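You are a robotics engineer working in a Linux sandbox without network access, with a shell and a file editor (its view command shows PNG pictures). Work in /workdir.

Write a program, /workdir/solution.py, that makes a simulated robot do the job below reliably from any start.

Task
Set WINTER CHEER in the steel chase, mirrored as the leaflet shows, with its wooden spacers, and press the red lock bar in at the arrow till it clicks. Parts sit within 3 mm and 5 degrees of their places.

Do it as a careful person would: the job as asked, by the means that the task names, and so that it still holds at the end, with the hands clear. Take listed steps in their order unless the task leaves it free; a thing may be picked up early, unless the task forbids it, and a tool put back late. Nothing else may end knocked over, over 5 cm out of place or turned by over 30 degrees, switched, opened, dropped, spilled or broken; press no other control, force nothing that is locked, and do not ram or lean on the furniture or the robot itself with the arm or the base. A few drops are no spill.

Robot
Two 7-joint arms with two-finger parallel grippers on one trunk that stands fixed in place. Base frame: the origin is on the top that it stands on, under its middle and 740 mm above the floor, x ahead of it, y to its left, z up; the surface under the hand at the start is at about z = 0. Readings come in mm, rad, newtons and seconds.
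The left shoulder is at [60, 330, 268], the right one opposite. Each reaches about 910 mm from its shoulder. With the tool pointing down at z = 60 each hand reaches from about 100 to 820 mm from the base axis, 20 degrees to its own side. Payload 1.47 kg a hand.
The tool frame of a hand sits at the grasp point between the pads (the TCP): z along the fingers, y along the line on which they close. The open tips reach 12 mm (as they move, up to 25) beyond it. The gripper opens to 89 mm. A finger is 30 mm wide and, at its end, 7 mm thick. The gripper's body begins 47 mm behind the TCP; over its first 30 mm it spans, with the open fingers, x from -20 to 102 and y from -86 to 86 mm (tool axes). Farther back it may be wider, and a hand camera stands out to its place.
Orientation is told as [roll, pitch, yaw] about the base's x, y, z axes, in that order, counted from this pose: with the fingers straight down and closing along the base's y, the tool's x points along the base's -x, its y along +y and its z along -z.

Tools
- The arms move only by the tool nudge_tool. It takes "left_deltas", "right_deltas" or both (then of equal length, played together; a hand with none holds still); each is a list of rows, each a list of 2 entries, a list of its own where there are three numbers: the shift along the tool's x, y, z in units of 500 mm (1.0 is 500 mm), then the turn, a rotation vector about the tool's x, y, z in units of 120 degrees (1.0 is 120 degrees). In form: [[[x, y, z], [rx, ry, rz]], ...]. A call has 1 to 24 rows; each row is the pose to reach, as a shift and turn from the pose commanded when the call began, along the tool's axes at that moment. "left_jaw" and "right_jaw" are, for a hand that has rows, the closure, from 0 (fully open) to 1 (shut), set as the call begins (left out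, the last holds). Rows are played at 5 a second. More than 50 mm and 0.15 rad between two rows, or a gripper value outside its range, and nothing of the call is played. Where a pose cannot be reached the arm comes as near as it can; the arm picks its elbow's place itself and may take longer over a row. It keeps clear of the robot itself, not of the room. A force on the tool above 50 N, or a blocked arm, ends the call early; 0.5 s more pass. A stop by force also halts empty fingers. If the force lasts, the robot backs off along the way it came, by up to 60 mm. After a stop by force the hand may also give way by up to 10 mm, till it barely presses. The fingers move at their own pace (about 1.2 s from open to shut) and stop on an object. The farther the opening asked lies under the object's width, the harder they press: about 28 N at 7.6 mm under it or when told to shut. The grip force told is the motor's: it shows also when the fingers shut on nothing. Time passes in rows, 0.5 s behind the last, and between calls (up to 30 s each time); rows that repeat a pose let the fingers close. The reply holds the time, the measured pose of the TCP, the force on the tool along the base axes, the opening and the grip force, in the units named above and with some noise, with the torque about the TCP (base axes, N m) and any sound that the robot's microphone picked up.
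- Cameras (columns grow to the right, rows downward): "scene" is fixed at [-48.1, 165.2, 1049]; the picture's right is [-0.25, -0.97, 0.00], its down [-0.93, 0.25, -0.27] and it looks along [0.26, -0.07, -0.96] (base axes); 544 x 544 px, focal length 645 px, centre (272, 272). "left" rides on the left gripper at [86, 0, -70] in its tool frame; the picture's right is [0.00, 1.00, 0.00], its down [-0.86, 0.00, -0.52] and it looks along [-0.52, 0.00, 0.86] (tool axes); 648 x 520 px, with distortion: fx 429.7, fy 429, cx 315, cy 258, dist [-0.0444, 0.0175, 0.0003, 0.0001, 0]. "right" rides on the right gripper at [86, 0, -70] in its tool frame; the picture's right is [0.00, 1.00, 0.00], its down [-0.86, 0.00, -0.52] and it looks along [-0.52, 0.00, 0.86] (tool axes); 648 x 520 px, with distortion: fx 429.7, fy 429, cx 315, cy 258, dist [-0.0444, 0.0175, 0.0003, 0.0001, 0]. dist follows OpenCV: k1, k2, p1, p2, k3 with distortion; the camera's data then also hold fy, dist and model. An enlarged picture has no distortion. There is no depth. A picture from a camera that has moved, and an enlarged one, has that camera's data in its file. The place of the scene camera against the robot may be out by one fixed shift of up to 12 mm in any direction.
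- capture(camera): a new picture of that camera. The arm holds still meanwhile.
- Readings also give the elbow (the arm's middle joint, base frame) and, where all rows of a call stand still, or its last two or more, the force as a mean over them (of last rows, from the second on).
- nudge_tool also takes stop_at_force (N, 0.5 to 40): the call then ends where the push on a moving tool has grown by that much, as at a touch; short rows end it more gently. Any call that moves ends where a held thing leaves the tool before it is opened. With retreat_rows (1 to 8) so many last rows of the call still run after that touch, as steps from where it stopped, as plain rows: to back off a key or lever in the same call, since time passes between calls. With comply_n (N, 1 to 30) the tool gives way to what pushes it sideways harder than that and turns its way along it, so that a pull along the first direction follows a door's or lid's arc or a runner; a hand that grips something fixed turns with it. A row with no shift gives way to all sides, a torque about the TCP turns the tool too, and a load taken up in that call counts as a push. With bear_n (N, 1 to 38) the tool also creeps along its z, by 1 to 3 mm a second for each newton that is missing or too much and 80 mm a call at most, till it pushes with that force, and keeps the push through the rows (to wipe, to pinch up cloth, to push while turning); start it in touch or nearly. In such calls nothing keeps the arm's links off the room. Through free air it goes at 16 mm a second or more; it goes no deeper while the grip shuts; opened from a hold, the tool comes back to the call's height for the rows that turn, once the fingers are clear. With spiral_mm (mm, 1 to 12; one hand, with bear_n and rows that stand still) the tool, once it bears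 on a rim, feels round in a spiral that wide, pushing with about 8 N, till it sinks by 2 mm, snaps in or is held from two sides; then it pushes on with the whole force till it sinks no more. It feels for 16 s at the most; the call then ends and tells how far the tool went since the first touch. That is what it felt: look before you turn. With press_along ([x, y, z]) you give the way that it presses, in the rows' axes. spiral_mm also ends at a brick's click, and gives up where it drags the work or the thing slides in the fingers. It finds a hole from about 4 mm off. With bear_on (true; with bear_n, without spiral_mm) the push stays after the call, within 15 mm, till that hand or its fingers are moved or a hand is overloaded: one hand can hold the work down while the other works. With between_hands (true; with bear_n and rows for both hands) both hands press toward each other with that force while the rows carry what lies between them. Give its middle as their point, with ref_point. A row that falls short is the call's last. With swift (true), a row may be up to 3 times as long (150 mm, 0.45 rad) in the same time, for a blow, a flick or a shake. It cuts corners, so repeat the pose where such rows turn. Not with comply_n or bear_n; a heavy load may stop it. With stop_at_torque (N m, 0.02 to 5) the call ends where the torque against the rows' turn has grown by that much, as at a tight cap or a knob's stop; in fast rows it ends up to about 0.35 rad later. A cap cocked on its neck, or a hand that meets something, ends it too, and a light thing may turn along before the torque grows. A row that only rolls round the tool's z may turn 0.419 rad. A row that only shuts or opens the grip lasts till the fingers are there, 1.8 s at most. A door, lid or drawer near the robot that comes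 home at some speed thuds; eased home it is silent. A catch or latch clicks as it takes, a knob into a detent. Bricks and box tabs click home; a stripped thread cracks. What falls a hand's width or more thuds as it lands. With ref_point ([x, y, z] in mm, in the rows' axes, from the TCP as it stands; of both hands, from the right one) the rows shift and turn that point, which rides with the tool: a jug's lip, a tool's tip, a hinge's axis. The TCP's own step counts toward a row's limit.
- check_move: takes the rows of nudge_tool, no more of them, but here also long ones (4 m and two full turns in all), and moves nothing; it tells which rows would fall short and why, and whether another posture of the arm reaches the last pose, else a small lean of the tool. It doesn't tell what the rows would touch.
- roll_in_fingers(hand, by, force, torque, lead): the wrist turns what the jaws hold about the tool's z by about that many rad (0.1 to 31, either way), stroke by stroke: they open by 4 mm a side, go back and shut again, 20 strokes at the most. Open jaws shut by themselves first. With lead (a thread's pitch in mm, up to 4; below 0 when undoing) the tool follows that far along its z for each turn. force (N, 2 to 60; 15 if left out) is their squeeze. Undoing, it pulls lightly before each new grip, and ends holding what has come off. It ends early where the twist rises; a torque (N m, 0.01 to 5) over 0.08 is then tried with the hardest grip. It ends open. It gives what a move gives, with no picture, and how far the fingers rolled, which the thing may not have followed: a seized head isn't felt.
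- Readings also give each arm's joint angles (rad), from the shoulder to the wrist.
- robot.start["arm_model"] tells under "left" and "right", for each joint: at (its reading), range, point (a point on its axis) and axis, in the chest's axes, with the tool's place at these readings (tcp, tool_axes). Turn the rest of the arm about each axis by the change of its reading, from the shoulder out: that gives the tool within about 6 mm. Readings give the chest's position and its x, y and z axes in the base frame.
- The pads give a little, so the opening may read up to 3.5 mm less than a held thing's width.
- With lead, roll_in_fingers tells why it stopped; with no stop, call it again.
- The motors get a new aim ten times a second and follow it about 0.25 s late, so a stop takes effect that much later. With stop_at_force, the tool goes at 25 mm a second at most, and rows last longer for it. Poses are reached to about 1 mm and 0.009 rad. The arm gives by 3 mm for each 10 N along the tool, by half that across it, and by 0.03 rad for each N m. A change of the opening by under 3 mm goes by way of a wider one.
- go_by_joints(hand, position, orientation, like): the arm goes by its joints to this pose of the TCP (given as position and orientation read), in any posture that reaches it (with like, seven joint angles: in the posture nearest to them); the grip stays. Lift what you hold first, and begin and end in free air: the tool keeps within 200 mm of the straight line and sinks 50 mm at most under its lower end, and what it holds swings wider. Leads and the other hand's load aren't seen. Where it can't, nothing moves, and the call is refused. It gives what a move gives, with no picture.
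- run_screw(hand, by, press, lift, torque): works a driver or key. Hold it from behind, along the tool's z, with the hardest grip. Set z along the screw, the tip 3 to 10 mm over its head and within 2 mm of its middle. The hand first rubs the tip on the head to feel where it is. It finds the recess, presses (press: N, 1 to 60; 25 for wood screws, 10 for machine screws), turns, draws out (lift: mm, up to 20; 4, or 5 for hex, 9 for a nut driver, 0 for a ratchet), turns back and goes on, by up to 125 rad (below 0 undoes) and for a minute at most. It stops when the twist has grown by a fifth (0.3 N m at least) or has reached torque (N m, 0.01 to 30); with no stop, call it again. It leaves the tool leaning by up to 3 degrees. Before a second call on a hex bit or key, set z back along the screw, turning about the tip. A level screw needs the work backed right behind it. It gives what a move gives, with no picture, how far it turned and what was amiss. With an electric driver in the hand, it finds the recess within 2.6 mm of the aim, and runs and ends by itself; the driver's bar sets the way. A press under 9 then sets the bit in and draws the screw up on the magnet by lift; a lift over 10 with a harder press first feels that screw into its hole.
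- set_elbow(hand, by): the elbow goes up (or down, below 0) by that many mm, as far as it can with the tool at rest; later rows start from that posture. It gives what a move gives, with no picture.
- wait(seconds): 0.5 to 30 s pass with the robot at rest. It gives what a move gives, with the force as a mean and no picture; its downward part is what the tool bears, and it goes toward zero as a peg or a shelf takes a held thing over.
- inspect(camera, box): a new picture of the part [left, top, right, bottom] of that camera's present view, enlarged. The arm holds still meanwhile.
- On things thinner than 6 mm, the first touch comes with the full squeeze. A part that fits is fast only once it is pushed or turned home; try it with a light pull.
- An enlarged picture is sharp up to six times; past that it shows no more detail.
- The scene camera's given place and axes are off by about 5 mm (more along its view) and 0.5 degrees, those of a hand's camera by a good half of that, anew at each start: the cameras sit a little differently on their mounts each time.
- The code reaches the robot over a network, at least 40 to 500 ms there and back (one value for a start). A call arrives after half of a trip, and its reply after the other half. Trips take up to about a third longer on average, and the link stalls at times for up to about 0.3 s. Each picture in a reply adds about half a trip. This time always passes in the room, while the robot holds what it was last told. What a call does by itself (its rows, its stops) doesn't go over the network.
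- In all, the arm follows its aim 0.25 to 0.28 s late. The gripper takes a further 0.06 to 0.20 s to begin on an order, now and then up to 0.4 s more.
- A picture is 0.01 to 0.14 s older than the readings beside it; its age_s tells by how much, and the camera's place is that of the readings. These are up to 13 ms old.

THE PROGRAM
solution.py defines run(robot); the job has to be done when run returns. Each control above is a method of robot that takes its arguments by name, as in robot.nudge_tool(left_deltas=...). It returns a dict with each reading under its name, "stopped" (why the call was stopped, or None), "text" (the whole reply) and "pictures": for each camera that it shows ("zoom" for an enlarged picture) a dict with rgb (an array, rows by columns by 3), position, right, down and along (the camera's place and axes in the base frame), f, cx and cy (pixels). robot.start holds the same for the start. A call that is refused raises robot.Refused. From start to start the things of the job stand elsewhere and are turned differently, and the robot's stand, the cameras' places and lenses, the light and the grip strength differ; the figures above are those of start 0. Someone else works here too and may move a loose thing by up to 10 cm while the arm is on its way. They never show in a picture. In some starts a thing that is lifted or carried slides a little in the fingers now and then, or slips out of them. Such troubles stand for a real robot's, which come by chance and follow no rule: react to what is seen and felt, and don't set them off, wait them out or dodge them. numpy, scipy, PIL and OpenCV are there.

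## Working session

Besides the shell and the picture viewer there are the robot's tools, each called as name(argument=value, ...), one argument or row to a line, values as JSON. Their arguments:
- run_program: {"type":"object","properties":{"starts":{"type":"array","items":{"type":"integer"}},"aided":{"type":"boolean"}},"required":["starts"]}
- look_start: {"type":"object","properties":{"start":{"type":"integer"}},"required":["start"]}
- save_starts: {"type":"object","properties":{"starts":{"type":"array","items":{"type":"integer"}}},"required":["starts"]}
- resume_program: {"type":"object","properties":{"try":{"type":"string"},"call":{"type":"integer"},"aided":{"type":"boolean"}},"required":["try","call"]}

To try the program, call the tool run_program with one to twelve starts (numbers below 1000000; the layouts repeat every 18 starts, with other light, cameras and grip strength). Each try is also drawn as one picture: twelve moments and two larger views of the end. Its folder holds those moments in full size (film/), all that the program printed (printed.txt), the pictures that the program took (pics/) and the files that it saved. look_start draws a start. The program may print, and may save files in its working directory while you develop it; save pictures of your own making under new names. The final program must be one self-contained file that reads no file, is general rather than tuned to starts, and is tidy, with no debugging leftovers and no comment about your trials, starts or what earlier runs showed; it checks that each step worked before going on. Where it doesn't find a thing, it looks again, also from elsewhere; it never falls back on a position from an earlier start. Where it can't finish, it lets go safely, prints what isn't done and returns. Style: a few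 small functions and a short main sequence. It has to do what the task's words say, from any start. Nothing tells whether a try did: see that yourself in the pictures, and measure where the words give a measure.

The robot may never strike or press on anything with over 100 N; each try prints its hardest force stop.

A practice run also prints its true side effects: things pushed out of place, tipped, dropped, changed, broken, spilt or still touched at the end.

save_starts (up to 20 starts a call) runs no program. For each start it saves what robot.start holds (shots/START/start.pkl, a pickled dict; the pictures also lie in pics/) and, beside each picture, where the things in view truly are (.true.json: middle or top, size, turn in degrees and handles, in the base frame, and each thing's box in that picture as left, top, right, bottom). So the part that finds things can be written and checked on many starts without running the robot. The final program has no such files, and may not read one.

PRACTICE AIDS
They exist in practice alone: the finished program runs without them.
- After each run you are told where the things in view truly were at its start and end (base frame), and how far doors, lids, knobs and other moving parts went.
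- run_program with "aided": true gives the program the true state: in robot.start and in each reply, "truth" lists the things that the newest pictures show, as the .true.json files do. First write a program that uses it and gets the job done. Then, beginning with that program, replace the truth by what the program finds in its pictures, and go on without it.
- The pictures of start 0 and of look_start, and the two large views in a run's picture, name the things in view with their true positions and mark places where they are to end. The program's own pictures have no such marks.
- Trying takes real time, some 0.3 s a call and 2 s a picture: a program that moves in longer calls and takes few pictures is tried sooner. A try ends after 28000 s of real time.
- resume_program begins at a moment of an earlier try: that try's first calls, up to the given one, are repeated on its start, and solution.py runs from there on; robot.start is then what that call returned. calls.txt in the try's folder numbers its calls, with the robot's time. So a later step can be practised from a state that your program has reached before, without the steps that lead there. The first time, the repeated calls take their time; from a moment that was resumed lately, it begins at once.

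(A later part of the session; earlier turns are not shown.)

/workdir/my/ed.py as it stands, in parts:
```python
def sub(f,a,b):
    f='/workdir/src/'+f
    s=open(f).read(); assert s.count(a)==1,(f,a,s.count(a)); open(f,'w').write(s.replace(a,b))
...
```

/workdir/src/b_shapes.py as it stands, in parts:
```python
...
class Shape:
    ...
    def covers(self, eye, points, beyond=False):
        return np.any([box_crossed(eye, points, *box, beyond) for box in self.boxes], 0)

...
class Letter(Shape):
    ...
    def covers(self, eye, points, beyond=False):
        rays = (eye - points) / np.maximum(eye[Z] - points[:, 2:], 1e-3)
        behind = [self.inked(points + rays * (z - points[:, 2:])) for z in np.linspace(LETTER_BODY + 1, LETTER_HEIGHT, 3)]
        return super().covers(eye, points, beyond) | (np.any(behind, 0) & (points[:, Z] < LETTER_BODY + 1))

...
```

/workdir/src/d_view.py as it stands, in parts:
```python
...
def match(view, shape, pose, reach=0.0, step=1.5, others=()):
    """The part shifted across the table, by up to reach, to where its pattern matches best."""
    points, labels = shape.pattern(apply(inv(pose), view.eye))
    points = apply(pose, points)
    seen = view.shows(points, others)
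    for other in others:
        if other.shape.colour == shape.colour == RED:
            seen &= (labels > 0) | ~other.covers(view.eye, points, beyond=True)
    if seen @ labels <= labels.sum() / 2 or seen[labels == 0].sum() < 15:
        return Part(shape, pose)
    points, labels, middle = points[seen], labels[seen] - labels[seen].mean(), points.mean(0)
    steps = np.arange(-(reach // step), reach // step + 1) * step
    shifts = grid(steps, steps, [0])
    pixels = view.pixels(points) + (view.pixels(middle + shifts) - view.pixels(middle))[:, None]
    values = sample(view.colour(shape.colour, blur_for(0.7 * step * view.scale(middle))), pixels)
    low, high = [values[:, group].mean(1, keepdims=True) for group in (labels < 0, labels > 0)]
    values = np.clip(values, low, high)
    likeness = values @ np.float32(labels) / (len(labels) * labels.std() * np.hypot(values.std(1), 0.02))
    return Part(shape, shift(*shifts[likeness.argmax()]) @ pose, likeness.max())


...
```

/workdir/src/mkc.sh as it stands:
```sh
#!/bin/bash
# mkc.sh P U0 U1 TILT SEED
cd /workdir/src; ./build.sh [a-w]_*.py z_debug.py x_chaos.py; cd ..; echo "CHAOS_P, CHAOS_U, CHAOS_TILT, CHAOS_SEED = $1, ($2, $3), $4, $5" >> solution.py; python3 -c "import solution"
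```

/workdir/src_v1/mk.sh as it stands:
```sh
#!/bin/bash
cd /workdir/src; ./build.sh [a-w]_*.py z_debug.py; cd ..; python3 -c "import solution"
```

```bash
cd /workdir/src; cat e_find.py
```

```text
# ---------------------------------------------------------------- finding things

SURE = 0.72  # the score from which a part is taken to be there


class Bench:
    """The arms, and what is known of the things before them."""

    def __init__(self, robot):
        self.room = Room()
        self.arms = left, right = [Arm(robot, side, self.room) for side in SHOULDERS]
        left.other, right.other = right, left
        self.loose, self.placed = [], []
        self.focus = None  # where something last went missing
        self.dropped = set()  # shapes that may lie in any way
        self.failed = []  # arms and tool poses that did not lead to a grip

    def known(self, shape):
        return [part for part in self.loose if part.shape.upright is shape]

    def forget(self, part):
        self.loose, self.focus = [other for other in self.loose if other is not part], part.top

    def note(self, part):
        """Add a loose part, in place of whatever was thought to lie there."""
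        kept = [other for other in self.loose if other.shape is CHASE or other.distance(part.middle) > -3]
        self.loose = [other for other in kept if other is not part] + [part]

    def beside(self, part):
        return [other for other in self.loose + self.placed if other is not part]

    def ground(self, points):
        """Height of the table, the mat or the chase's floor under points."""
        height = self.room.ground(points)
        for chase in self.known(CHASE):
            local = apply(inv(chase.pose), points) * (1, 1, 0) + (0, 0, FLOOR)
            height = np.where((abs(local[..., :2]) < POCKET + 4).all(-1), apply(chase.pose, local)[..., Z].round(), height)
        return height


def aim(point, distance, yaw, lean):
    """The tool pose that puts a point in the middle of the hand's picture."""
    camera = turn(Z, yaw) @ turn(Y, lean) @ DOWN @ CAMERA
    camera[:3, 3] = point - distance * camera[:3, Z]
    return camera @ inv(CAMERA)


def go_to_one(arms, tools, opening=FULL_OPENING):
    """Bring an arm to whichever of the tool poses is the easiest to reach. Gives that arm, or None."""
    options = [(arm.best_posture([tool], opening, arm.joints), arm) for arm in arms for tool in tools]
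    for (_, joints), arm in sorted((option for option in options if option[0]), key=lambda option: option[0][0])[:4]:
        with contextlib.suppress(Trouble):
            arm.travel(joints)
            arm.nudge(np.zeros(6), opening=opening)
            return arm
    return None


def tour(bench, beyond_wall=0):
    """Go from lookout to lookout, first round the focus, until all the table has been in sight."""
    for yaw in (0, 2, -2) if bench.focus is not None else ():
        tools = [aim(bench.focus, distance, yaw + swing, 0.3) @ shift(x=-35) for distance in (250, 320) for swing in (-0.7, 0, 0.7)]
        if arm := go_to_one(bench.arms, tools):
            yield arm
    cells = grid(np.arange(0, 620, 25), np.arange(bench.room.wall[Y, 3] - beyond_wall, 470, 25), [20])
    offset, lookouts = RANDOM.uniform(-25, 25, 3), []
    for arm, x, y, yaw in itertools.product(bench.arms, (130, 270, 410), (-150, 0, 160, 320), range(4)):
        y = SHOULDERS[arm.side][Y] - y * np.sign(SHOULDERS[arm.side][Y])
        tool = aim(offset + (x, y, 400), 0, yaw * np.pi / 2, 0.35)
        if found := arm.best_posture([tool], FULL_OPENING):
            robot = np.r_[arm_spheres(arm.side, found[1], FULL_OPENING), arm_spheres(arm.other.side, PARKED, FULL_OPENING)]
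            lookouts.append((arm, found[1], in_sight(tool @ CAMERA, robot, cells) / (1 + found[0] / 10)))
    unseen, last = np.ones(len(cells)), None
    while lookouts:
        gains = [sight @ unseen * (1.4 if arm is last else 1) for arm, _, sight in lookouts]
        if max(gains) < 1:
            return
        last, joints, sight = lookouts.pop(np.argmax(gains))
        try:
            last.travel(joints)
        except Trouble:
            continue
        unseen[sight > 0] = 0
        last.set_opening(FULL_OPENING)
        yield last


def find_border(wood, points, outward, guess, reach, swing):
    """Contrast and pose, near the guess, of an outline that has bare wood on its outer side only."""
    shifts, found = grid(*[np.arange(-r, r + 1, 3) for r in reach]), []
    for yaw in np.arange(-swing, swing + 0.001, 0.01):
        sides = [apply(guess @ turn(Z, yaw), points + step * np.array(outward))[:, :2] + shifts[:, None] for step in (4, -4)]
        contrast = np.subtract(*[sample(wood, side[..., ::-1] / 2 + len(wood) / 2).mean(1) for side in sides])
        found.append((contrast.max(), shift(*shifts[contrast.argmax()]) @ guess @ turn(Z, yaw)))
    return max(found, key=lambda entry: entry[0])


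def measure_room(bench):
    """Look round until the mat and the leaflet's foot stand out from the wooden table."""
    cells = grid(np.arange(-800, 800, 2), np.arange(-800, 800, 2), [0])
    total, count = np.zeros((2, len(cells)), np.float32)
    rim = prism_edges(grid((-1, 1), (-1, 1))[[0, 2, 3, 1]] * MAT_SIZE / 2, 0, 0, 20)
    foot = np.r_[grid([0], np.linspace(-205, 205, 42), [0]), grid(range(2, 14, 2), (-210, 210), [0])]
    foot_outward = [(-1, 0, 0)] * 42 + [(0, -1, 0), (0, 1, 0)] * 6
    for arm in itertools.islice(tour(bench, beyond_wall=150), 7):
        view = arm.picture()
        seen = view.shows(cells) & (norm(cells - view.eye) < 1.6 * view.eye[Z])
        warmth = ndimage.map_coordinates(view.colour(WOOD, 0.9), view.pixels(cells[seen]).T[::-1], order=0)
        total[seen] += np.tanh((warmth - np.percentile(warmth, 90) + 0.3) / 0.1)
        count[seen] += 1
    wood = cv2.GaussianBlur((total / np.maximum(count, 1)).reshape(800, 800), (0, 0), 1.5)
    mat_contrast, mat = find_border(wood, rim[:, 0], rim[:, 2], shift(340, -30), (130, 220), 0.2)
    foot_contrast, leaflet = find_border(wood, foot, foot_outward, mat @ shift(175), (90, 90), 0.15)
    wall_contrast, wall = find_border(wood, grid(range(-150, 151, 10), [0], [0]), (0, 1, 0), mat @ shift(y=-530), (0, 90), 0)
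    log('room', mat_contrast, ps(mat), foot_contrast, ps(inv(mat) @ leaflet), wall_contrast, ps(inv(mat) @ wall))  #DEBUG
    if min(mat_contrast, foot_contrast) < 0.7:
        raise Trouble("the mat and the leaflet were not made out")
    bench.room.mat, bench.room.leaflet, bench.room.leaflet_half = mat, leaflet, 216
    bench.room.wall = wall if wall_contrast > 1 else mat @ shift(y=-525)


def spots(view, colour=RED):
    """Places that have more of a colour than their surroundings, the clearest first. All upright parts are reddish."""
    shrink = min(1.1 / view.scale(view.point(view.centre, 20)), 1)
    red = cv2.resize(view.colour(colour, 1.35), None, fx=shrink, fy=shrink, interpolation=cv2.INTER_AREA)
    levels = np.uint8(np.clip((red - np.median(red)) * 200 + 60, 0, 255))
    excess = cv2.GaussianBlur(np.maximum(np.float32(levels) - cv2.medianBlur(levels, 75), 0) / 200, (0, 0), 5)
    peaks = (excess == ndimage.maximum_filter(excess, 21)) & (excess > 0.035)
    pixels = np.argwhere(peaks)[np.argsort(-excess[peaks]), ::-1]
    return view.point((pixels + 0.5) / shrink - 0.5, 19)


def search(view, shape, point, reach, anchor=0.0):
    """The best fit of a shape that stands, turned any way, within reach of a point (by a spot anchor along its x)."""
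    step = 1.3 + shape.size.max() / 70
    yaws = np.arange(0, np.pi if shape.symmetric else 2 * np.pi, 3.5 * step / shape.size.max())
    rough = [match(view, shape, flat(*point, yaw) @ shift(-anchor), reach, step) for yaw in yaws]
    return fit(view, best_of(rough), RESTING, FAR)


def ink_likeness(view, part):
    """How well the ink of a letter agrees with the picture, point by point."""
    face = grid(*[np.arange(-r, r, 0.6) for r in part.shape.size[:2] / 2 - 1.5], [LETTER_HEIGHT])
    rays = face - apply(inv(part.pose), view.eye)
    ink = [part.shape.inked(face - rays / rays[:, 2:] * depth) for depth in np.linspace(0, LETTER_HEIGHT - LETTER_BODY, 3)]
    tan = sample(view.colour(TAN, blur_for(0.3 * view.scale(part.top))), view.pixels(apply(part.pose, face))[None])[0]
    low, high = np.percentile(tan, (30, 96))
    tan = np.clip((tan - low) / (high - low + 1e-6), 0.15, 0.6)
    return -np.corrcoef(tan, 0.4 * ink[0] + 0.6 * np.any(ink, 0))[0, 1] if np.ptp(tan) else 0


def read_letter(view, part):
    """The letter, and its way up, that fits best where a letter was found."""
    turns = [turn(Z, k * np.pi / 2) for k in range(0, 4, 1 if part.shape.size[X] > 35 else 2)]
    rivals = [shape for shape in LETTERS.values() if abs(shape.size[X] - part.shape.size[X]) < 5]
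    fits = [fit(view, Part(shape, part.pose @ way)) for shape in rivals for way in turns]
    log('read', *[(p.shape.name, round(float(ink_likeness(view, p)), 2), round(float(p.score), 2)) for p in sorted(fits, key=lambda p: -ink_likeness(view, p))[:3]])  #DEBUG
    return max(fits, key=lambda letter: ink_likeness(view, letter) + letter.score / 2)


def level_out(bench, view, part, others):
    """The part lying flat on the mat, on the table or in the chase, if that fits the picture about as well."""
    ground = (bench.room if part.shape is CHASE else bench).ground(part.corners)
    if np.ptp(ground) or abs(ground[0] - part.pose[Z, 3]) > 4:
        return part
    level = fit(view, Part(part.shape, flat(*part.top[:2], ground[0], yaw_of(part.pose))), others=others)
    return level if level.score > part.score - 0.04 else part


def zoom_on(arm, view, point, half):
    """An enlarged picture of a square of that half width round a point."""
    size = PICTURE / PICTURE[1] * np.clip(half * view.scale(point), 44, 259)
    centre = np.clip(view.pixels(point), size, PICTURE - size)
    return arm.picture([*centre - size, *centre + size])


def identify(bench, arm, view, spot):
    """The part that makes a spot in a view, or None."""
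    foot = np.r_[spot[:2], bench.ground(spot)]
    for shape, reach, anchor in ((CHASE, 9, ARROW[:, X].mean()), (LOCK, 48, 0), (BAR, 75, 0)):
        if not any(part.shape.upright is shape for part in bench.beside(None)):
            part = search(view, shape, foot, reach, anchor)
            log('big', pp(part))  #DEBUG
            if part.score > SURE and part.likeness > 0.7:
                return part
    close = zoom_on(arm, view, spot, 55)
    fits = [search(close, shape, foot, 12) for shape in (SPACER, *LETTERS.values())]
    log('small', spot, *[pp(p) for p in sorted(fits, key=lambda p: -p.score)[:2]])  #DEBUG
    part = best_of(fits)
    if part.shape is not SPACER:
        part = read_letter(close, part)
    return part if part.score > SURE else None


def scan(bench, arm, view, held=()):
    """Bring the list of loose parts up to date with a view. Gives the new finds that need a closer look first."""
    found, doubtful = spots(view), []
    for part in list(bench.loose):
        in_view = in_sight(view.camera, view.robot, part.corners).all()
        plain = part.shape is not CHASE and part.shape.upright not in bench.dropped
        if plain and in_view and not (part.distance(found) < 9).any() and fit(view, part, RESTING, FAR).score < 0.6:
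            log('gone', pp(part))  #DEBUG
            bench.loose.remove(part)
    for spot in found[in_sight(view.camera, view.robot, found) & (bench.room.distance(found) > 3) & view.shows(found, held)]:
        if all(part.distance(spot) > 9 for part in bench.beside(None) + doubtful) and (part := identify(bench, arm, view, spot)):
            log('found', pp(part), versus(arm, part))  #DEBUG
            if part.shape in bench.dropped and not isinstance(part.shape, Letter):
                doubtful.append(part)
            else:
                bench.note(part)
    return doubtful


def views_round(bench, part):
    """Close pictures of a part from its four sides, as far as the arms get there."""
    for quarter in range(4):
        yaws = yaw_of(part.pose) + quarter * np.pi / 2 + np.array([-0.4, 0.4])
        if arm := go_to_one(bench.arms, [aim(part.top, 170, yaw, lean) for yaw in yaws for lean in (-0.2, 0)]):
            yield arm.picture()


def bare_share(views, part):
    """How much of a fallen letter's +x side is bare wood, as against ink."""
    width, length, height = part.shape.size
    along, across = np.linspace(-0.4, 0.4, 15) * length, np.linspace(0.15, 0.85, 9)
    view = max(views, key=lambda view: apply(inv(part.pose), view.eye)[X])
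    side, top = [sample(view.colour(OCHRE, 0.9), view.pixels(apply(part.pose, points))[None]) for points in
                 (grid([width / 2], along, across * height), grid((across - 0.5) * width, along, [height]))]
    log('ink', np.percentile(side, (10, 50, 90)), np.percentile(top, (10, 50, 90)))  #DEBUG
    return (side > np.median(top) - 0.1).mean() if apply(inv(part.pose), view.eye)[X] > 50 else 0.7


def examine(bench, view, part):
    """Work out from several sides how a dropped part lies that was seen in a view. Gives None if it is not there."""
    views = list(views_round(bench, part)) or [view]
    ray = (part.middle - view.eye) / norm(part.middle - view.eye)
    poses = [shift(*ray * depth) @ part.pose for depth in range(-30, 46, 3)]
    pose = max(poses, key=lambda pose: sum(match(each, part.shape, pose).likeness for each in views))
    part = fit(views[0], Part(part.shape, pose), TUMBLED, (6, *FAR), more_views=views[1:])
    upright, others, middle = part.shape.upright, bench.beside(None), part.pose @ shift(*part.shape.boxes[0].mean(0))
    rivals = [Part(shape, middle @ turn(Z, quarter * np.pi / 2) @ shift(*-shape.boxes[0].mean(0)))
              for shape in (upright, *fallen_shapes(upright)) for quarter in range(2 if shape.symmetric else 4)]
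    fits = [fit(views[0], rival, TUMBLED, FAR, others, views[1:]) for rival in rivals]
    part = best_of(fits)
    log('examined', len(views), *[pp(p) for p in sorted(fits, key=lambda p: -p.score)[:2]], versus(None, part))  #DEBUG
    if part.score < SURE - 0.05 or any(other.distance(part.middle) < 2 for other in others):
        return None
    ways = [replace(part, pose=part.pose @ turn(Z, yaw)) for yaw in (0, np.pi)]
    return min(ways, key=lambda way: bare_share(views, way)) if part.shape.colour == OCHRE else part


def find_dropped(bench, view, upright):
    """Search a view for a part that may lie on any face, on the table or on other things."""
    others, fits = bench.beside(None), []
    for shape in (upright, *fallen_shapes(upright)):
        found = spots(view, OCHRE if shape.colour == OCHRE else RED)
        for spot in found[view.shows(found) & (bench.room.distance(found) > 3)][:30]:
            piled = any(part.distance(spot) < 20 for part in others)
            for height in bench.ground(spot) + np.array([0, 11, 22] if piled else [0]):
                x, y, _ = view.point(view.pixels(spot), height + shape.size[Z])
                fits.append(search(view, shape, (x, y, height), shape.size.max() / 2 - 6))
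    fits = [part for part in fits if all(other.distance(part.middle) > 2 for other in others)]
    fits = [relocate(view, part) for part in sorted(fits, key=lambda part: -part.score)[:12]]
    log('dropped?', *[pp(p) for p in sorted(fits, key=lambda part: -part.score)[:4]])  #DEBUG
    while fits and (guess := best_of(fits)).score > SURE:
        if part := examine(bench, view, guess):
            return bench.note(part)
        fits = [other for other in fits if not guess.covers(view.eye, other.middle[None], beyond=True)]


def look_for(bench, shapes, rounds=3):
    """Look round until all these shapes are known to lie somewhere."""
    def missing():
        return {shape for shape in shapes if len(bench.known(shape)) < shapes.count(shape)}

    for attempt in range(rounds):
        if attempt == 2 and missing():  # a letter may have been misread
            bench.loose = [part for part in bench.loose if not isinstance(part.shape, Letter)]
        lookouts = tour(bench)
        while missing() and (arm := next(lookouts, None)):
            view = arm.picture()
            for guess in scan(bench, arm, view):
                if part := examine(bench, view, guess):
                    bench.note(part)
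            for shape in missing() & bench.dropped:
                find_dropped(bench, view, shape)
    if missing():
        raise NotFound("not found: " + ", ".join(shape.name for shape in missing()))


def calibrate_camera(bench, arm):
    """Learn how a camera sits on its mount by looking at one letter from all round."""
    letters = [part for part in bench.loose if isinstance(part.shape, Letter) and part.shape.size[X] > 20
               and (abs(apply(inv(bench.room.mat), part.top)[:2]) < MAT_SIZE / 2 - 15).all()]
    if not letters:
        raise Trouble("no letter lies flat on the mat")
    letter = min(letters, key=lambda part: norm(part.top - (330, SHOULDERS[arm.side][Y] / 3, 0)))
    views = []
    for quarter, distance, lean in ((-2, 150, 0), (-1, 150, 0), (-1, 250, 0.45), (0, 150, 0), (1, 180, -0.25), (1, 150, 0)):
        if go_to_one([arm], [aim(letter.top, distance, quarter * np.pi / 2 + yaw, lean) for yaw in (-0.4, 0, 0.4)]):
            views.append(arm.picture([*CENTRE - PICTURE / 4, *CENTRE + PICTURE / 4]))
    start = Part(letter.shape, flat(*letter.pose[:2, 3], 0, yaw_of(letter.pose)))
    fix, agreement = calibrate(views, [start]) if len(views) > 3 else (None, 0)
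    log('calibrated', arm.side, len(views), None if fix is None else fix * (1, 1, 1, 1e3, 1e3, 1e3, 100), agreement, pp(start), versus(arm, start))  #DEBUG
    if agreement < 0.7:
        bench.forget(letter)
        raise Trouble(f"the {arm.side} camera's pictures do not agree")
    arm.camera_fix = fix
```

```bash
cd /workdir/src; cat f_plan.py g_hand.py
```

```text
# ---------------------------------------------------------------- choosing grips and places

RISE = 42  # how far above its place a part is carried
FINGER_HALF = 15
OVER_BAR = 16.2  # finger tips this high above the chase's floor clear the spacing bar


@dataclass
class Grip:
    pose: np.ndarray  # of the tool, in the part's frame
    width: float
    cost: float


@dataclass
class Plan:
    cost: float
    part: Part
    arm: Arm
    grip: Grip
    joints: np.ndarray  # the posture above the part
    target: np.ndarray = None
    hold: np.ndarray = None  # the part's pose in the tool's frame, once it is held


def grip_at(x, y, height, yaw, width, lean=0.0):
    """The grip that has the finger tips at this place on a part."""
    pose = flat(x, y, height, yaw) @ turn(Y, lean) @ DOWN @ shift(z=-tip_depth(width))
    return Grip(pose, width, 2 * abs(lean) + np.hypot(x, y) / 15 + max(height - 13, 0))


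def setting_grips(shape):
    """Grips that keep the fingers clear of the chase and of what is in it."""
    if isinstance(shape, Fallen):
        return []
    if shape is LOCK:
        x, heights, width = -FINGER_HALF - 1.5, [10], 28
    elif shape is BAR:
        x, heights, width = 0, [5, 10], shape.size[Y]
    else:
        x, width = min(shape.size[X] / 2 - FINGER_HALF - 2.2, 0), LETTER_LENGTH
        heights = [12.2] if shape is SPACER else [13.3, OVER_BAR]
    return [grip_at(x, 0, height, yaw, width) for height in heights for yaw in (0, np.pi)]


@functools.cache
def other_grips(shape):
    """Grips that serve to fetch a part from an awkward place."""
    grips = setting_grips(shape)
    for (low, high), quarter, side, lean in itertools.product(shape.boxes, range(4), (0, -1, 1), (0, -0.35, 0.35, 0.7)):
        size, (along, across) = high - low, (Y, X) if quarter % 2 else (X, Y)
        x, y, _ = (low + high) / 2 + side * max(size[along] / 3, 9) * np.eye(3)[along]
        deep = low[Z] + max(size[Z] / 2 - 1, 2.5 + FINGER_HALF * np.sin(abs(lean)))
        for height in {deep, max(deep, high[Z] - 5.5)} if size[across] < 50 else ():
            grip = grip_at(x, y, height, quarter * np.pi / 2, size[across], lean)
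            pad = grid(range(-14, 15, 2), [0], tip_depth(grip.width) - np.arange(1, 24, 2))
            area = 4 * (box_distance(apply(grip.pose, pad), low, high) < 0).sum()
            if area > 50 and free_opening(grip.pose, grip.width, [Part(shape, np.eye(4))]):
                grips.append(replace(grip, cost=2 * abs(lean) + np.hypot(x, y) / 15 + 150 / area))
    return grips


def finger_points(width, opening):
    """Points, in the tool's frame, that fill the room the fingers take as they open from a width."""
    levels = [(0, 7), (8, 13), (16, 13), (30, 16), (46, 26), (75, 60 - opening / 6)]
    finger = np.concatenate([grid(np.linspace(-FINGER_HALF, FINGER_HALF, 11), np.linspace(width / 2 + 2, opening / 2 + thickness, 6),
                                  [tip_depth(width) - up]) for up, thickness in levels])
    return np.r_[finger, finger * (1, -1, 1)]


def free_opening(tool, width, others):
    """The widest opening round a grip at which the fingers are clear of other parts, or None."""
    others = [part for part in others if part.distance(tool[:3, 3]) < 110]
    for opening in width + np.array([16, 12, 9, 6, 4]):
        points = apply(tool, finger_points(width, opening))
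        if all(part.distance(points).min() > 0.7 for part in others):
            return opening
    return None


def reach(arm, tool, opening, like=None):
    """Cost and posture above a tool pose, from which the arm can go down to it; or None."""
    return arm.best_posture([shift(z=RISE) @ tool, tool], opening, like)


def view_is_free(tool, part):
    """Whether the camera of a hand that comes down to this pose sees the part past the mast."""
    eyes = [(shift(z=height) @ tool @ CAMERA)[:3, 3] for height in (RISE, RISE / 2)]
    return all((box_crossed(eye, part.corners, *MAST_PLATE) | hidden(eye, part.corners, MAST, MAST_RADII)).mean() < 0.2 for eye in eyes)


def pick_options(bench, part, grips):
    """The arms and grips with which a part can be lifted, as plans without a target."""
    for grip in grips:
        tool = part.pose @ grip.pose
        opening = view_is_free(tool, part) and free_opening(tool, grip.width, bench.beside(part))
        for arm in bench.arms if opening else ():
            failures = sum(arm is other and norm(untwist(inv(tool) @ pose) * (1, 1, 1, 40, 40, 40)) < 8 for other, pose in bench.failed)
            if failures < 2 and (found := reach(arm, tool, opening)):
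                yield Plan(found[0] + grip.cost + 6 / (opening - grip.width) + 3 * failures, part, arm, grip, found[1])


def with_target(plan, target):
    """The plan that goes on to put the part at the target, or None if the arm cannot."""
    found = reach(plan.arm, target @ plan.grip.pose, plan.grip.width + 8)
    return found and replace(plan, cost=plan.cost + found[0], target=target)


def with_spot(bench, plan, spot, roll):
    """The plan that goes on to let the part go on a spot, rolled by an angle; or None."""
    shape, grip, rolled = plan.part.shape, plan.grip, turn(Y, -roll)
    foot = apply(rolled, shape.corners)[:, Z].min()
    fingers = apply(rolled @ grip.pose, finger_points(grip.width, grip.width + 8))[:, Z].min() - 1.5
    target, fall = spot @ shift(z=-min(foot, fingers)) @ rolled, max(foot - fingers, 0)
    if fall > 6 or free_opening(target @ grip.pose, grip.width, bench.beside(plan.part)) != grip.width + 16:
        return None
    return with_target(replace(plan, cost=plan.cost + fall), target)


def with_spots(bench, plans, spots):
    """Yield the best of some plans for one spot after another. A fallen part is rolled past its tipping point if it can be."""
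    for roll, spot in itertools.product(dict.fromkeys([plans[0].part.shape.roll, 0]), spots):
        if plan := cheapest(with_spot(bench, option, spot, roll) for option in plans[:40 if roll else 8]):
            yield plan


def cheapest(plans):
    return min(filter(None, plans), key=lambda plan: plan.cost, default=None)


def free_spots(bench, part):
    """Poses on the mat with room round them for the part and the fingers, the roomiest first."""
    outline = grid(*[np.linspace(-r, r, 3 + int(r / 6)) for r in part.shape.size[:2] / 2], [9])
    poses = np.array([bench.room.mat @ flat(x, y, 0, yaw) for x, y, yaw in
                      grid(range(-110, 111, 22), range(-286, 287, 22), np.arange(4) * np.pi / 2)])
    points = apply(poses, outline)
    room = np.min([other.distance(points).min(1) for other in bench.beside(part)], 0)
    room[bench.room.ground(points).min(1) < 0] = 0
    order = np.argsort(norm(poses[:, :2, 3] - (300, 0)) / 15 - np.minimum(room, 45) + RANDOM.uniform(0, 3, len(room)))
    return poses[order[room[order] > 24]]


def plan_direct(bench, parts, target):
    """The best way to bring one of the parts to the target in one go, or None."""
    return cheapest(with_target(plan, target) for part in parts for plan in pick_options(bench, part, setting_grips(part.shape)))


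def plan_aside(bench, parts, target):
    """A way to bring one of the parts to a free spot from which it can go on to the target."""
    for part in parts:
        options = sorted(pick_options(bench, part, other_grips(part.shape)), key=lambda plan: plan.cost)
        onward = [(arm, grip) for arm in bench.arms for grip in setting_grips(part.shape.upright)[:2]
                  if reach(arm, target @ grip.pose, grip.width + 8)]
        spots = (spot for spot in free_spots(bench, part) if any(reach(arm, spot @ grip.pose, FULL_OPENING) for arm, grip in onward))
        if options and (plan := next(with_spots(bench, options, itertools.islice(spots, 25)), None)):
            return plan
    bench.forget(parts[0])
    raise Trouble(f"the {parts[0].shape.name} cannot be gripped where it lies")


# ---------------------------------------------------------------- picking up and putting down

TOUCH = 6  # newtons that end a careful move


def confirm(bench, view, part):
    """Measure a loose part anew; it is forgotten if it is no longer there."""
    others = bench.beside(part)
    found = relocate(view, part, others)
    found = level_out(bench, view, read_letter(view, found) if isinstance(part.shape, Letter) else found, others)
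    if found.shape.symmetric and found.pose[:3, X] @ part.pose[:3, X] < 0:
        found.pose = found.pose @ turn(Z, np.pi)
    log('confirm', pp(found), versus(None, found))  #DEBUG
    if found.score < SURE - 0.05:
        bench.forget(part)
        raise Trouble(f"the {part.shape.name} is not where it was seen")
    same = found.shape is part.shape and found.pose[:3, X] @ part.pose[:3, X] > 0.9
    part.shape, part.pose = found.shape, found.pose
    bench.note(part)
    if not same:
        raise Trouble(f"the {part.shape.name} was taken for something else")


def is_held(plan):
    return -4 < plan.arm.opening - plan.grip.width < 3 and plan.arm.squeeze > 8


def find_in_hand(plan):
    """Measure how the part sits in the fingers. Gives the view."""
    arm, part = plan.arm, plan.part
    view = arm.picture()
    found = relocate(view, Part(part.shape, view.tool @ plan.hold))
    log('in hand', pp(found), 'change', ps(inv(view.tool @ plan.hold) @ found.pose))  #DEBUG
    if not is_held(plan) or found.score < 0.6:
        raise Trouble(f"the {part.shape.name} is not seen in the fingers")
    part.pose, plan.hold = found.pose, inv(view.tool) @ found.pose
    arm.load = apply(plan.hold, part.shape.corners)
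    return view


def pick_up(bench, plan):
    """Look at a part from close by, grip it and lift it."""
    arm, part, grip = plan.arm, plan.part, plan.grip
    arm.set_opening(grip.width + 16)
    arm.travel(plan.joints)
    view = arm.picture()
    scan(bench, arm, view)
    confirm(bench, view, part)
    if not arm.move(shift(z=18) @ part.pose @ grip.pose, stop_at_force=TOUCH):
        raise Trouble("the hand does not get to the part")
    confirm(bench, arm.picture(), part)
    tool = part.pose @ grip.pose
    opening = free_opening(tool, grip.width, bench.beside(part))
    if not (opening and arm.move(shift(z=15) @ tool, opening=opening, rest=2) and arm.move(tool, row_length=3, stop_at_force=TOUCH)):
        raise Trouble("there is no room for the fingers")
    arm.set_opening(max(grip.width - 10, 0))
    if not is_held(plan):
        raise Trouble(f"the fingers missed the {part.shape.name}")
    bench.loose.remove(part)
    plan.hold = inv(arm.tool) @ part.pose
    arm.move(shift(z=RISE) @ tool, row_length=10)
    find_in_hand(plan)
    arm.rise()


def carry(plan, target):
    """Bring the held part above a target. Gives a view from there."""
    found = reach(plan.arm, target @ inv(plan.hold), plan.grip.width + 8, like=plan.arm.joints)
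    if not found:
        raise Trouble("the arm cannot reach the place")
    plan.arm.travel(found[1])
    return find_in_hand(plan)


def ease_to(plan, pose):
    """Move the held part slowly to a pose, stopping at a touch. Tells whether it got there."""
    return plan.arm.move(pose @ inv(plan.hold), row_length=3, stop_at_force=TOUCH)


def let_go(plan):
    arm = plan.arm
    arm.set_opening(max(arm.opening, plan.grip.width + 7))
    arm.load, plan.hold = np.zeros((0, 3)), None
    arm.move(arm.commanded @ shift(z=-20), row_length=7)
    arm.rise()


def tip_over(plan):
    """Stroke the bar that stands on edge between the fingers onto its broad side."""
    plan.arm.set_opening(plan.grip.width + 16)
    for across, up in ((6.5, 1), (7.5, 9), (12, 1.5)):
        plan.arm.move(shift(z=up) @ plan.arm.commanded @ shift(y=across), row_length=3, stop_at_force=TOUCH)


def put_down(bench, plan):
    """Stand the held part on a free spot."""
    part = plan.part
    scan(bench, plan.arm, carry(plan, plan.target), held=[part])
    if any(other.distance(apply(plan.target, part.shape.corners)).min() < 15 for other in bench.loose):
        raise Trouble("the spot is no longer free")
    ease_to(plan, shift(z=0.3) @ plan.target)
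    find_in_hand(plan)
    if part.pose[Z, 3] > plan.target[Z, 3] + 4:
        raise Trouble("the spot is not free")
    if part.shape in fallen_shapes(BAR):
        tip_over(plan)
    let_go(plan)
    bench.note(part)
    if isinstance(part.shape, Fallen):
        bench.forget(part)


def put_away(bench, plan):
    """Rid the hand of its part on a free spot. Tells whether that worked."""
    plan.grip = replace(plan.grip, pose=inv(plan.hold))
    for way in itertools.islice(with_spots(bench, [plan], free_spots(bench, plan.part)[:100]), 4) if is_held(plan) else ():
        if is_held(plan):
            with contextlib.suppress(Trouble):
                plan.arm.rise()
                plan.target = way.target
                put_down(bench, plan)
                return True
    return False


def recover(bench, plan):
    """After a mishap, leave the hand empty and above the table."""
    arm = plan.arm
    if plan.hold is None:
        let_go(plan)
    elif not put_away(bench, plan):
        if is_held(plan):
            arm.move(shift(z=-arm.lowest(arm.joints)) @ arm.tool, row_length=3, stop_at_force=TOUCH)
        bench.dropped.add(plan.part.shape.upright)
        bench.focus = np.r_[(arm.tool @ plan.hold)[:2, 3], 20]
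        let_go(plan)
```

```bash
cd /workdir/src; cat h_job.py z_debug.py x_chaos.py build.sh; cat ../my/t24.py ../my/ed.py ../my/ev.sh ../my/views.py ../my/sv.py
```

```text
# ---------------------------------------------------------------- setting the type

def row(shapes, y):
    """Places, in the chase's frame, of shapes set side by side from the end opposite the arrow."""
    ends = POCKET[X] - np.cumsum([shape.size[X] + 0.1 for shape in shapes])
    return [Part(shape, shift(end + shape.size[X] / 2, y, FLOOR)) for shape, end in zip(shapes, ends)]


SLOTS = (row([BAR], 0) + row([LETTERS[name] for name in "WINTER"], 30.2)
         + row([SPACER, *(LETTERS[name] for name in "CHEER"), SPACER], -30.2)
         + [Part(LOCK, shift(0.3 - POCKET[X], 0, FLOOR))])
NEEDED = [slot.shape for slot in SLOTS]
TRIES = 16  # for each slot
SLACK = np.array([14, 8])  # gaps along and across a row that later parts close as they are set


def the_chase(bench):
    look_for(bench, [CHASE])
    return bench.known(CHASE)[0]


def sits_in(part, chase, slot, slack):
    """Whether a part is the right one for a slot and sits within the allowed distance and angle."""
    offset = inv(chase.pose @ slot.pose) @ part.pose
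    error = untwist(offset @ turn(Z, np.pi) if part.shape.symmetric and offset[X, X] < 0 else offset)
    error[:2] -= np.clip(error[:2], -slack, slack)
    return part.shape is slot.shape and norm(error[:3]) < 2.7 and norm(error[3:]) < np.radians(4.5)


def is_clear(part):
    return part.score > 0.62 and part.likeness > 0.4


def measure_chase(bench, view):
    """Fit the chase anew; the parts that are set go with it."""
    chase = the_chase(bench)
    found = fit(view, chase, (9, 9, 3, 0.03, 0.03, 0.3), (6, 4, 2.5, 1.6, 1, 0.7), bench.beside(chase))
    found = level_out(bench, view, found, bench.beside(chase))
    log('chase', pp(found), 'change', ps(inv(chase.pose) @ found.pose), versus(None, found))  #DEBUG
    if found.support < 0.55:
        bench.forget(chase)
        raise Trouble("the chase is not where it was")
    chase.pose = found.pose
    bench.placed = [Part(slot.shape, chase.pose @ slot.pose) for slot in SLOTS[:len(bench.placed)]]
    return chase


def check_slots(bench, slack):
    """Look into the chase, from several sides if need be. Gives the numbers of the slots whose part is not right."""
    doubtful = set(range(len(bench.placed)))
    for yaws in (range(8), (0, 1, 7), (3, 4, 5), (1, 2, 3), (5, 6, 7)):
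        chase = the_chase(bench)
        tools = [aim(chase.top, 240, yaw_of(chase.pose) + k * np.pi / 4, 0.3) @ shift(x=-35) for k in yaws]
        if not (arm := go_to_one(bench.arms, tools)):
            continue
        view = arm.picture()
        measure_chase(bench, view)
        for number in sorted(doubtful):
            part = bench.placed[number]
            others = bench.beside(part)
            found = best_of(fit(view, part, LYING, reaches, others) for reaches in (NEAR, FAR))
            if not is_clear(found):
                found = fit(view, match(view, part.shape, part.pose @ shift(-SLACK[X] / 2), SLACK[Y], others=others), others=others)
            log('slot', found.shape.name, ps(inv(part.pose) @ found.pose), found.likeness, found.support, versus(arm, found))  #DEBUG
            if is_clear(found) and sits_in(found, chase, SLOTS[number], slack):
                part.pose = found.pose
                doubtful.remove(number)
        if not doubtful:
            break
    return sorted(doubtful)


def review_chase(bench):
    """Take back into the loose parts all that follows a slot which is not right."""
    if wrong := check_slots(bench, SLACK * (1, len(bench.placed) < len(SLOTS) - 2)):
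        log('WRONG', wrong)  #DEBUG
        bench.dropped.update(SLOTS[number].shape for number in wrong)
        bench.loose += [part for number, part in enumerate(bench.placed) if number > wrong[0] and number not in wrong]
        bench.focus = bench.placed[wrong[0]].top
        del bench.placed[wrong[0]:]


def way_in(bench, plan, slot):
    """Offsets from the slot by which the held part goes down beside its neighbours and then closes up to them."""
    if slot.shape is BAR:
        return [(-3, -0.4, 11), (-3, -0.4, 1), (-0.4, -0.4, 1)]
    to_chase = inv(the_chase(bench).pose)
    gap = max([0] + [other.pose[X, 3] - (to_chase @ part.pose)[X, 3] for part, other in zip(bench.placed, SLOTS)
                     if slot.shape is LOCK or other.pose[Y, 3] == slot.pose[Y, 3]])
    if slot.shape is LOCK:
        return [(-5 - gap, 0, 26), (-5 - gap, 0, 10), (0.6, 0, 10), (0.2, 0, 9), (0.2, 0, 3.5)]
    side = np.sign(slot.pose[Y, 3])
    outward = side * (3.5 + max((side * apply(to_chase, bench.placed[0].corners)[:, Y]).max() - BAR.size[Y] / 2, 0))
    tips = apply(inv(plan.hold), finger_points(plan.grip.width, plan.grip.width))[:, Z].min()
    low = np.clip(OVER_BAR + 1.4 * (side > 0) - tips, 0.7, 5)  # beside the first row, a touch would drag the bar
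    home = min(0.4, POCKET[X] - slot.corners[:, X].max() - 1.4)  # let go at the wall, it would tip off the bevel
    behind = max(-4 - gap, 3 - POCKET[X] - slot.corners[:, X].min())
    return [(-6 - gap, outward, 26), (-6 - gap, outward, 11), (behind, 0, 10), (behind, 0, low), (home, 0, low)]


def lower_into(bench, plan, slot):
    """Lower the held part into its slot and let it go."""
    part, chase, place = plan.part, the_chase(bench), plan.target
    view = carry(plan, place @ shift(*way_in(bench, plan, slot)[0][:2], -FLOOR))
    seen = fit(view, chase, (0.5, 0.5, 0.2, 0.004, 0.004, 0.004), NEAR, [*bench.beside(chase), part])
    log('chase near', pp(seen), ps(inv(chase.pose) @ seen.pose))  #DEBUG
    if seen.support < 0.6:
        raise Trouble("the chase is not where it was")
    inside = False
    for _ in range(6):
        all(ease_to(plan, place @ shift(*offset)) for offset in way_in(bench, plan, slot)[-1 if inside else 0:])
        find_in_hand(plan)
        along, _, height, *tilt = untwist(inv(place) @ part.pose)
        log('at', ps(inv(place) @ part.pose))  #DEBUG
        closed_up = inside or (along > -2.5 and np.linalg.norm(tilt) < 0.04)
        inside = height < RIM - FLOOR - 1.3
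        if inside and closed_up:
            let_go(plan)
            bench.placed.append(part)
            return
        if not inside:
            plan.arm.move(shift(z=26 - height) @ plan.arm.tool, row_length=7)
            find_in_hand(plan)
    raise Trouble(f"the {part.shape.name} does not go in")


def plan_next(bench, slot):
    """What to move for the slot's sake: a part that lies in its way, or the part that belongs there."""
    place = the_chase(bench).pose @ slot.pose
    low, high = slot.shape.boxes[0] + [(-5, 2, 2), (-2, -2, 12)]
    room = apply(place, grid(*[np.linspace(a, b, 2 + int((b - a) / 5)) for a, b in zip(low, high)]))
    grip = setting_grips(slot.shape)[-1]
    room = np.r_[room, apply(place @ shift(z=4) @ grip.pose, finger_points(grip.width, grip.width + 7))]
    in_way = [part for part in bench.loose if part.shape.upright in NEEDED and part.distance(room).min() < 0]
    parts = sorted(in_way, key=lambda part: (part.shape is slot.shape, -part.top[Z])) or bench.known(slot.shape)
    direct = len(in_way) < 2 and plan_direct(bench, [part for part in parts if part.shape is slot.shape], place)
    return (direct, True) if direct else (plan_aside(bench, parts, place), False)


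def advance(bench):
    """Make one move toward filling the next slot."""
    slot, chase = SLOTS[len(bench.placed)], the_chase(bench)
    if bench.focus is not None:
        with contextlib.suppress(Trouble):
            look_for(bench, NEEDED[len(bench.placed):], rounds=1)
        bench.focus = None
    look_for(bench, [slot.shape])
    for part in bench.loose:
        if sits_in(part, chase, slot, SLACK):
            bench.loose.remove(part)
            bench.placed.append(part)
            return
    plan, direct = plan_next(bench, slot)
    tool = plan.part.pose @ plan.grip.pose
    log('PLAN', pp(plan.part), plan.arm.side, ps(plan.grip.pose), plan.cost, 'direct' if direct else ps(plan.target))  #DEBUG
    try:
        pick_up(bench, plan)
        if direct:
            lower_into(bench, plan, slot)
        else:
            put_down(bench, plan)
    except Trouble as trouble:
        log('TROUBLE', trouble)  #DEBUG
        bench.failed.append((plan.arm, tool))
        recover(bench, plan)
        raise


def set_type(bench):
    """Fill the slots in their order, checking the chase before each move."""
    tries, reason = collections.Counter(), "it does not stay in its place"
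    while (number := len(bench.placed)) < len(SLOTS):
        tries[number] += 1
        if tries[number] > TRIES:
            raise Trouble(reason)
        try:
            review_chase(bench)
            advance(bench)
        except Trouble as trouble:
            log('TROUBLE2', trouble)  #DEBUG
            reason = str(trouble)
            tries[number] += 4 * isinstance(trouble, NotFound)


def press_lock(bench):
    """Press the lock bar down with shut fingers until it clicks home."""
    lock = the_chase(bench).pose @ SLOTS[-1].pose
    tools = [lock @ grip_at(7, 0, LOCK.size[Z] + RISE, yaw, 0).pose for yaw in (np.pi / 2, -np.pi / 2)]
    if not (arm := go_to_one(bench.arms, tools, opening=0)):
        raise Trouble("no arm reaches the lock bar")
    home, clicked = shift(z=-RISE) @ arm.commanded, False
    arm.move(shift(z=10) @ home, stop_at_force=TOUCH)
    for force in (5, 10, 20):
        arm.move(shift(z=-7) @ home, row_length=0.8, stop_at_force=force)
        clicked = re.search("heard:.*(snap|click)", arm.reply["text"])
        if clicked:
            break
    height = arm.tool[Z, 3] - home[Z, 3]
    log('pressed', bool(clicked), height)  #DEBUG
    arm.move(shift(z=RISE) @ home)
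    if not clicked and height > 1.5:
        raise Trouble("the lock bar does not click home")


def survey(bench):
    """Find the room's limits and all the parts, and calibrate the hand cameras."""
    insist(measure_room, bench)
    with contextlib.suppress(Trouble):
        look_for(bench, [CHASE] + NEEDED, rounds=2)
    for arm in bench.arms:
        insist(calibrate_camera, bench, arm)


def final_check(bench):
    if wrong := check_slots(bench, slack=0):
        raise Trouble("not seen in place: " + ", ".join(SLOTS[number].shape.name for number in wrong))


def insist(step, *arguments):
    """Take a step, up to three times."""
    for _ in range(2):
        with contextlib.suppress(Trouble):
            return step(*arguments)
    return step(*arguments)


def run(robot):
    bench = Bench(robot)
    try:
        survey(bench)
        pickle.dump((vars(bench.room), [(p.shape.name, p.pose) for p in bench.loose], [a.camera_fix for a in bench.arms]), open('bench.pkl', 'wb'))  #DEBUG
        set_type(bench)
        insist(press_lock, bench)
        final_check(bench)
    except Trouble as trouble:
        left = ", ".join(slot.shape.name for slot in SLOTS[len(bench.placed):])
        print(f"Not done: {trouble}." + (f" Still to be set and locked: {left}." if left else ""))
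    for arm in bench.arms:
        with contextlib.suppress(Trouble):
            arm.park()
import pickle, time
np.set_printoptions(precision=2, suppress=True, linewidth=200)
LOGF = []
T0 = time.time()
def log(*a):
    if not LOGF: LOGF.append(open('log.txt', 'w'))
    print(int(time.time() - T0), *[round(float(x), 2) if isinstance(x, (float, np.floating)) else x for x in a], file=LOGF[0], flush=True)
def extra(r):
    return ' | '.join(l[:110] for l in r['text'].split('\n') if not l.startswith(('left_', 'right_', 'chest', 'clock', 'left joints allow', 'right joints allow')))
def ps(pose):
    return '(' + ' '.join(f'{v:.1f}' for v in pose[:3, 3]) + ' / ' + ' '.join(f'{v:.1f}' for v in Rotation.from_matrix(pose[:3, :3]).as_euler('xyz', degrees=True)) + ')'
def pp(p):
    return f"{p.shape.name}{'*' + str(p.shape.size.round()) if isinstance(p.shape, Fallen) else ''}{ps(p.pose)} {p.likeness:.2f} {p.support:.2f};"
TRUTH = [[]]
def versus(arm, part):
    if not TRUTH[0]: return ''
    c = apply(part.pose, (0, 0, part.shape.size[Z] / 2))
    t = min(TRUTH[0], key=lambda t: np.linalg.norm(c[:2] - t['centre'][:2]))
    return f"TRUE {t['name']} d={c[:2] - t['centre'][:2]} yaw {t['yaw']} tilt {t['tilt']} z {t['foot_top_z']}"
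SAVED = [0]
def keep(view, reply):
    if 'truth' in reply:
        t = reply['truth']; TRUTH[0] = t['things'] if isinstance(t, dict) else t
    d = {k: v for k, v in view.raw.items()}
    d['rgb'] = cv2.imencode('.jpg', d['rgb'], [cv2.IMWRITE_JPEG_QUALITY, 97, cv2.IMWRITE_JPEG_SAMPLING_FACTOR, cv2.IMWRITE_JPEG_SAMPLING_FACTOR_444])[1]
    SAVED[0] += 1
    with open('views.pkl', 'ab') as f: pickle.dump(dict(tag='', n=SAVED[0], raw=d, tool=view.tool, side=view.side, opening=view.opening, fix=view.fix, robot=view.robot, truth=TRUTH[0]), f)
    log('view', SAVED[0])

CHAOS = {}
_carry = carry
def carry(plan, target):
    arm = plan.arm
    rng = CHAOS.setdefault('rng', np.random.default_rng(int(abs(arm.robot.start['left_position'][0]) * 10) + CHAOS_SEED))
    n = CHAOS.get(plan.part.shape.name, 0)
    if n < 1 and not isinstance(plan.part.shape, Fallen) and rng.random() < CHAOS_P:
        CHAOS[plan.part.shape.name] = n + 1
        goal = shift(z=RISE) @ target @ inv(plan.hold)
        way = (goal - arm.tool)[:3, 3] * (1, 1, 0)
        u = rng.uniform(*CHAOS_U)
        tilt = rng.uniform(-1, 1) * CHAOS_TILT
        there = shift(*way * u) @ shift(z=12 * abs(tilt)) @ arm.tool @ shift(z=30) @ turn(Y, tilt) @ shift(z=-30)
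        found = arm.best_posture([there], like=arm.joints)
        if found:
            arm.travel(found[1])
            step = there[:3, :3].T @ (way / norm(way) * rng.uniform(5, 50))
            arm.nudge(np.r_[step, 0, 0, 0], row_length=norm(step) / 3, opening=plan.grip.width + 12)
            arm.set_opening(max(plan.grip.width - 10, 0))
            v = arm.picture()
            t = min(TRUTH[0], key=lambda t: np.linalg.norm(np.array(t['centre'][:2]) - arm.tool[:2, 3]) + 1000 * (plan.part.shape.name.lower().replace('spacer', 'spacing block') not in t['name'].replace('letter ', '').replace(' block', '') .replace('spacing', 'spacing block').replace('block bar', 'bar').split('|')), default={})
            log('CHAOS', plan.part.shape.name, 'u', u, 'tilt', tilt, {k: t.get(k) for k in ('name', 'centre', 'yaw', 'tilt', 'foot_top_z')})
            raise Trouble('chaos')
    return _carry(plan, target)
#!/bin/bash
cd /workdir/src; cat "$@" > /workdir/solution.py
# slot checks offline
import sys,re,glob,os; from views import *
from solution import *
for run in sys.argv[1:]:
    L=open(f'/workdir/runs/{run}/log.txt').read().split('\n'); jobs=[]
    for i,l in enumerate(L):
        m=re.match(r'\d+ chase chase\((.*?)\)',l)
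        if m:
            n=int(L[i-1].split()[-1]); k=0
            while ' slot ' in L[i+1+k]: k+=1
            if k>=8: jobs.append((n,k,[float(x) for x in m[1].replace('/','').split()]))
    V={v.d['n']:v for v in load(run,only=[j[0] for j in jobs])}
    for n,k,p in jobs:
        pose=shift(*p[:3]); pose[:3,:3]=Rotation.from_euler('xyz',p[3:],degrees=True).as_matrix()
        parts=[Part(s.shape,pose@s.pose) for s in SLOTS[:k]]; out=[]
        for j in (0,7,13,14):
            if j<k:
                o=[Part(CHASE,pose)]+[q for q in parts if q is not parts[j]]
                f=best_of(fit(V[n],parts[j],LYING,r,o) for r in (NEAR,FAR)); out.append(f'{f.likeness:.2f}/{f.support:.2f}')
        print(run[-7:],n,k,*out,end=' | ')
    print()
def sub(f,a,b):
    f='/workdir/src/'+f
    s=open(f).read(); assert s.count(a)==1,(f,a,s.count(a)); open(f,'w').write(s.replace(a,b))
def between(f,a,b,new):
    f='/workdir/src/'+f
    s=open(f).read(); i=s.index(a); j=s.index(b,i+1) if b else len(s); open(f,'w').write(s[:i]+new+s[j:])
#!/bin/bash
# events of a run
grep -E "${2:-CHAOS|TROUBLE2|WRONG|found dropped|PLAN.*\*|ink}" /workdir/runs/$1/log.txt | grep -v "TROUBLE2 chaos" | sed "s/'name': //; s/'centre': //; s/'foot_top_z': //; s/ block//; s/letter //; s/'//g" | cut -c1-${3:-170}
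import sys,pickle,cv2,numpy as np,types
sys.path.insert(0,'/workdir')
import solution as S
def load(run,tag=None,only=None):
    out=[]
    with open(f'/workdir/runs/{run}/views.pkl','rb') as f:
        while True:
            try: d=pickle.load(f)
            except EOFError: break
            if tag and not d['tag'].startswith(tag): continue
            if only and d['n'] not in only: continue
            d['raw']['rgb']=cv2.imdecode(d['raw']['rgb'],1)
            n=len(d['robot'])//2
            arm=types.SimpleNamespace(side=d['side'],camera_fix=(d['fix'] if np.ndim(d['fix'])==1 else np.zeros(7)),tool=d['tool'],opening=d['opening'],spheres=lambda:d['robot'][:n],other=types.SimpleNamespace(spheres=lambda:d['robot'][n:]))
            v=S.View(d['raw'],arm); v.d=d; out.append(v)
    return out
def draw(v,parts,k=1,reach=None):
    im=cv2.resize(v.rgb,None,fx=k,fy=k,interpolation=cv2.INTER_CUBIC)
    for p in parts:
        w=p.shape.edge_weights(S.apply(S.inv(p.pose),v.eye)); P=S.apply(p.pose,p.shape.edges[:,0]); u=(v.pixels(P)+.5)*k-.5
        for x,ok in zip(u,(w>0)&v.shows(P)):
            if ok: cv2.circle(im,tuple(np.int32(x*16)),14,(0,255,0),-1,cv2.LINE_AA,4)
    return im
def pp(p): return f"{p.shape.name} {np.round(p.pose[:3,3],2)} rpy {np.round(S.Rotation.from_matrix(p.pose[:3,:3]).as_euler('xyz',degrees=True),2)} like {p.likeness:.2f} sup {p.support:.2f}"
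from views import *; from mont import mont
ims=[]
for a in sys.argv[3:]:
    run,ns=a.split(':'); ims+=[v.rgb for v in load(run,only=[int(n) for n in ns.split(',')])]
mont(ims,'/workdir/my/a.png',int(sys.argv[1]),float(sys.argv[2]))
```

```bash
cd /workdir/my; python3 - <<'E'
from ed import *
sub('d_view.py','''            seen &= (labels > 0) | ~other.covers(view.eye, points, beyond=True)
''','''            unmistaken = seen & ((labels > 0) | ~other.covers(view.eye, points, beyond=True))
            seen = unmistaken if unmistaken[labels == 0].sum() >= 15 else seen
''')
E
../src/mk.sh; python3 t24.py 017_start13 017_start0 017_start5 018_start8; grep -n "apart(" ../src/[a-w]_*.py; ../src/mkc.sh 0.5 0.1 0.5 1.0 0
```

```text
start13 101 8 0.98/0.96 0.94/0.84 | start13 107 9 0.97/0.96 0.95/0.98 | start13 113 10 0.97/0.79 0.90/0.98 | start13 119 11 0.96/0.84 0.84/0.94 | start13 125 12 0.96/1.00 0.88/0.98 | start13 131 13 0.95/0.89 0.83/0.98 | start13 137 14 0.94/0.98 0.84/0.94 0.96/0.93 | start13 143 15 0.00/0.95 0.85/1.00 0.88/0.98 0.99/0.87 | 
_start0 99 8 0.96/0.80 0.95/0.92 | _start0 105 9 0.96/0.95 0.94/0.84 | _start0 111 10 0.96/0.98 0.78/0.91 | _start0 117 11 0.96/0.97 0.90/0.93 | _start0 123 11 0.96/1.00 0.94/0.96 | _start0 129 12 0.95/0.86 0.85/0.87 | _start0 135 13 0.95/0.78 0.95/0.86 | _start0 141 14 0.91/0.89 0.89/0.82 0.96/0.78 | _start0 147 15 0.83/0.75 0.81/0.76 0.86/0.91 1.00/0.79 | 
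_start5 92 8 0.97/0.97 0.94/0.89 | _start5 98 9 0.97/0.92 0.94/0.84 | _start5 104 10 0.95/0.83 0.76/1.00 | _start5 110 11 0.97/0.95 0.94/0.84 | _start5 116 12 0.95/0.95 0.80/0.94 | _start5 122 13 0.96/0.89 0.95/0.80 | _start5 128 13 0.95/0.94 0.84/1.00 | _start5 132 13 0.94/0.92 0.84/0.93 | _start5 137 13 0.95/0.63 0.90/0.91 | _start5 145 14 0.96/0.97 0.83/0.89 0.94/0.89 | _start5 151 15 0.93/0.87 0.83/0.95 0.92/0.94 1.00/0.74 | 
_start8 118 8 0.96/0.95 0.94/0.86 | _start8 124 9 0.95/0.87 0.95/0.77 | _start8 130 10 0.96/0.82 0.94/0.95 | _start8 136 11 0.96/0.68 0.95/0.82 | _start8 142 11 0.96/0.78 0.94/0.93 | _start8 150 12 0.95/0.96 0.86/0.91 | _start8 156 13 0.94/0.78 0.81/0.98 | _start8 162 14 0.91/0.73 0.94/0.82 0.96/0.86 | _start8 168 15 0.92/0.84 0.84/0.89 0.74/0.80 0.99/0.88 | 
../src/a_head.py:80:def apart(a, b):
```

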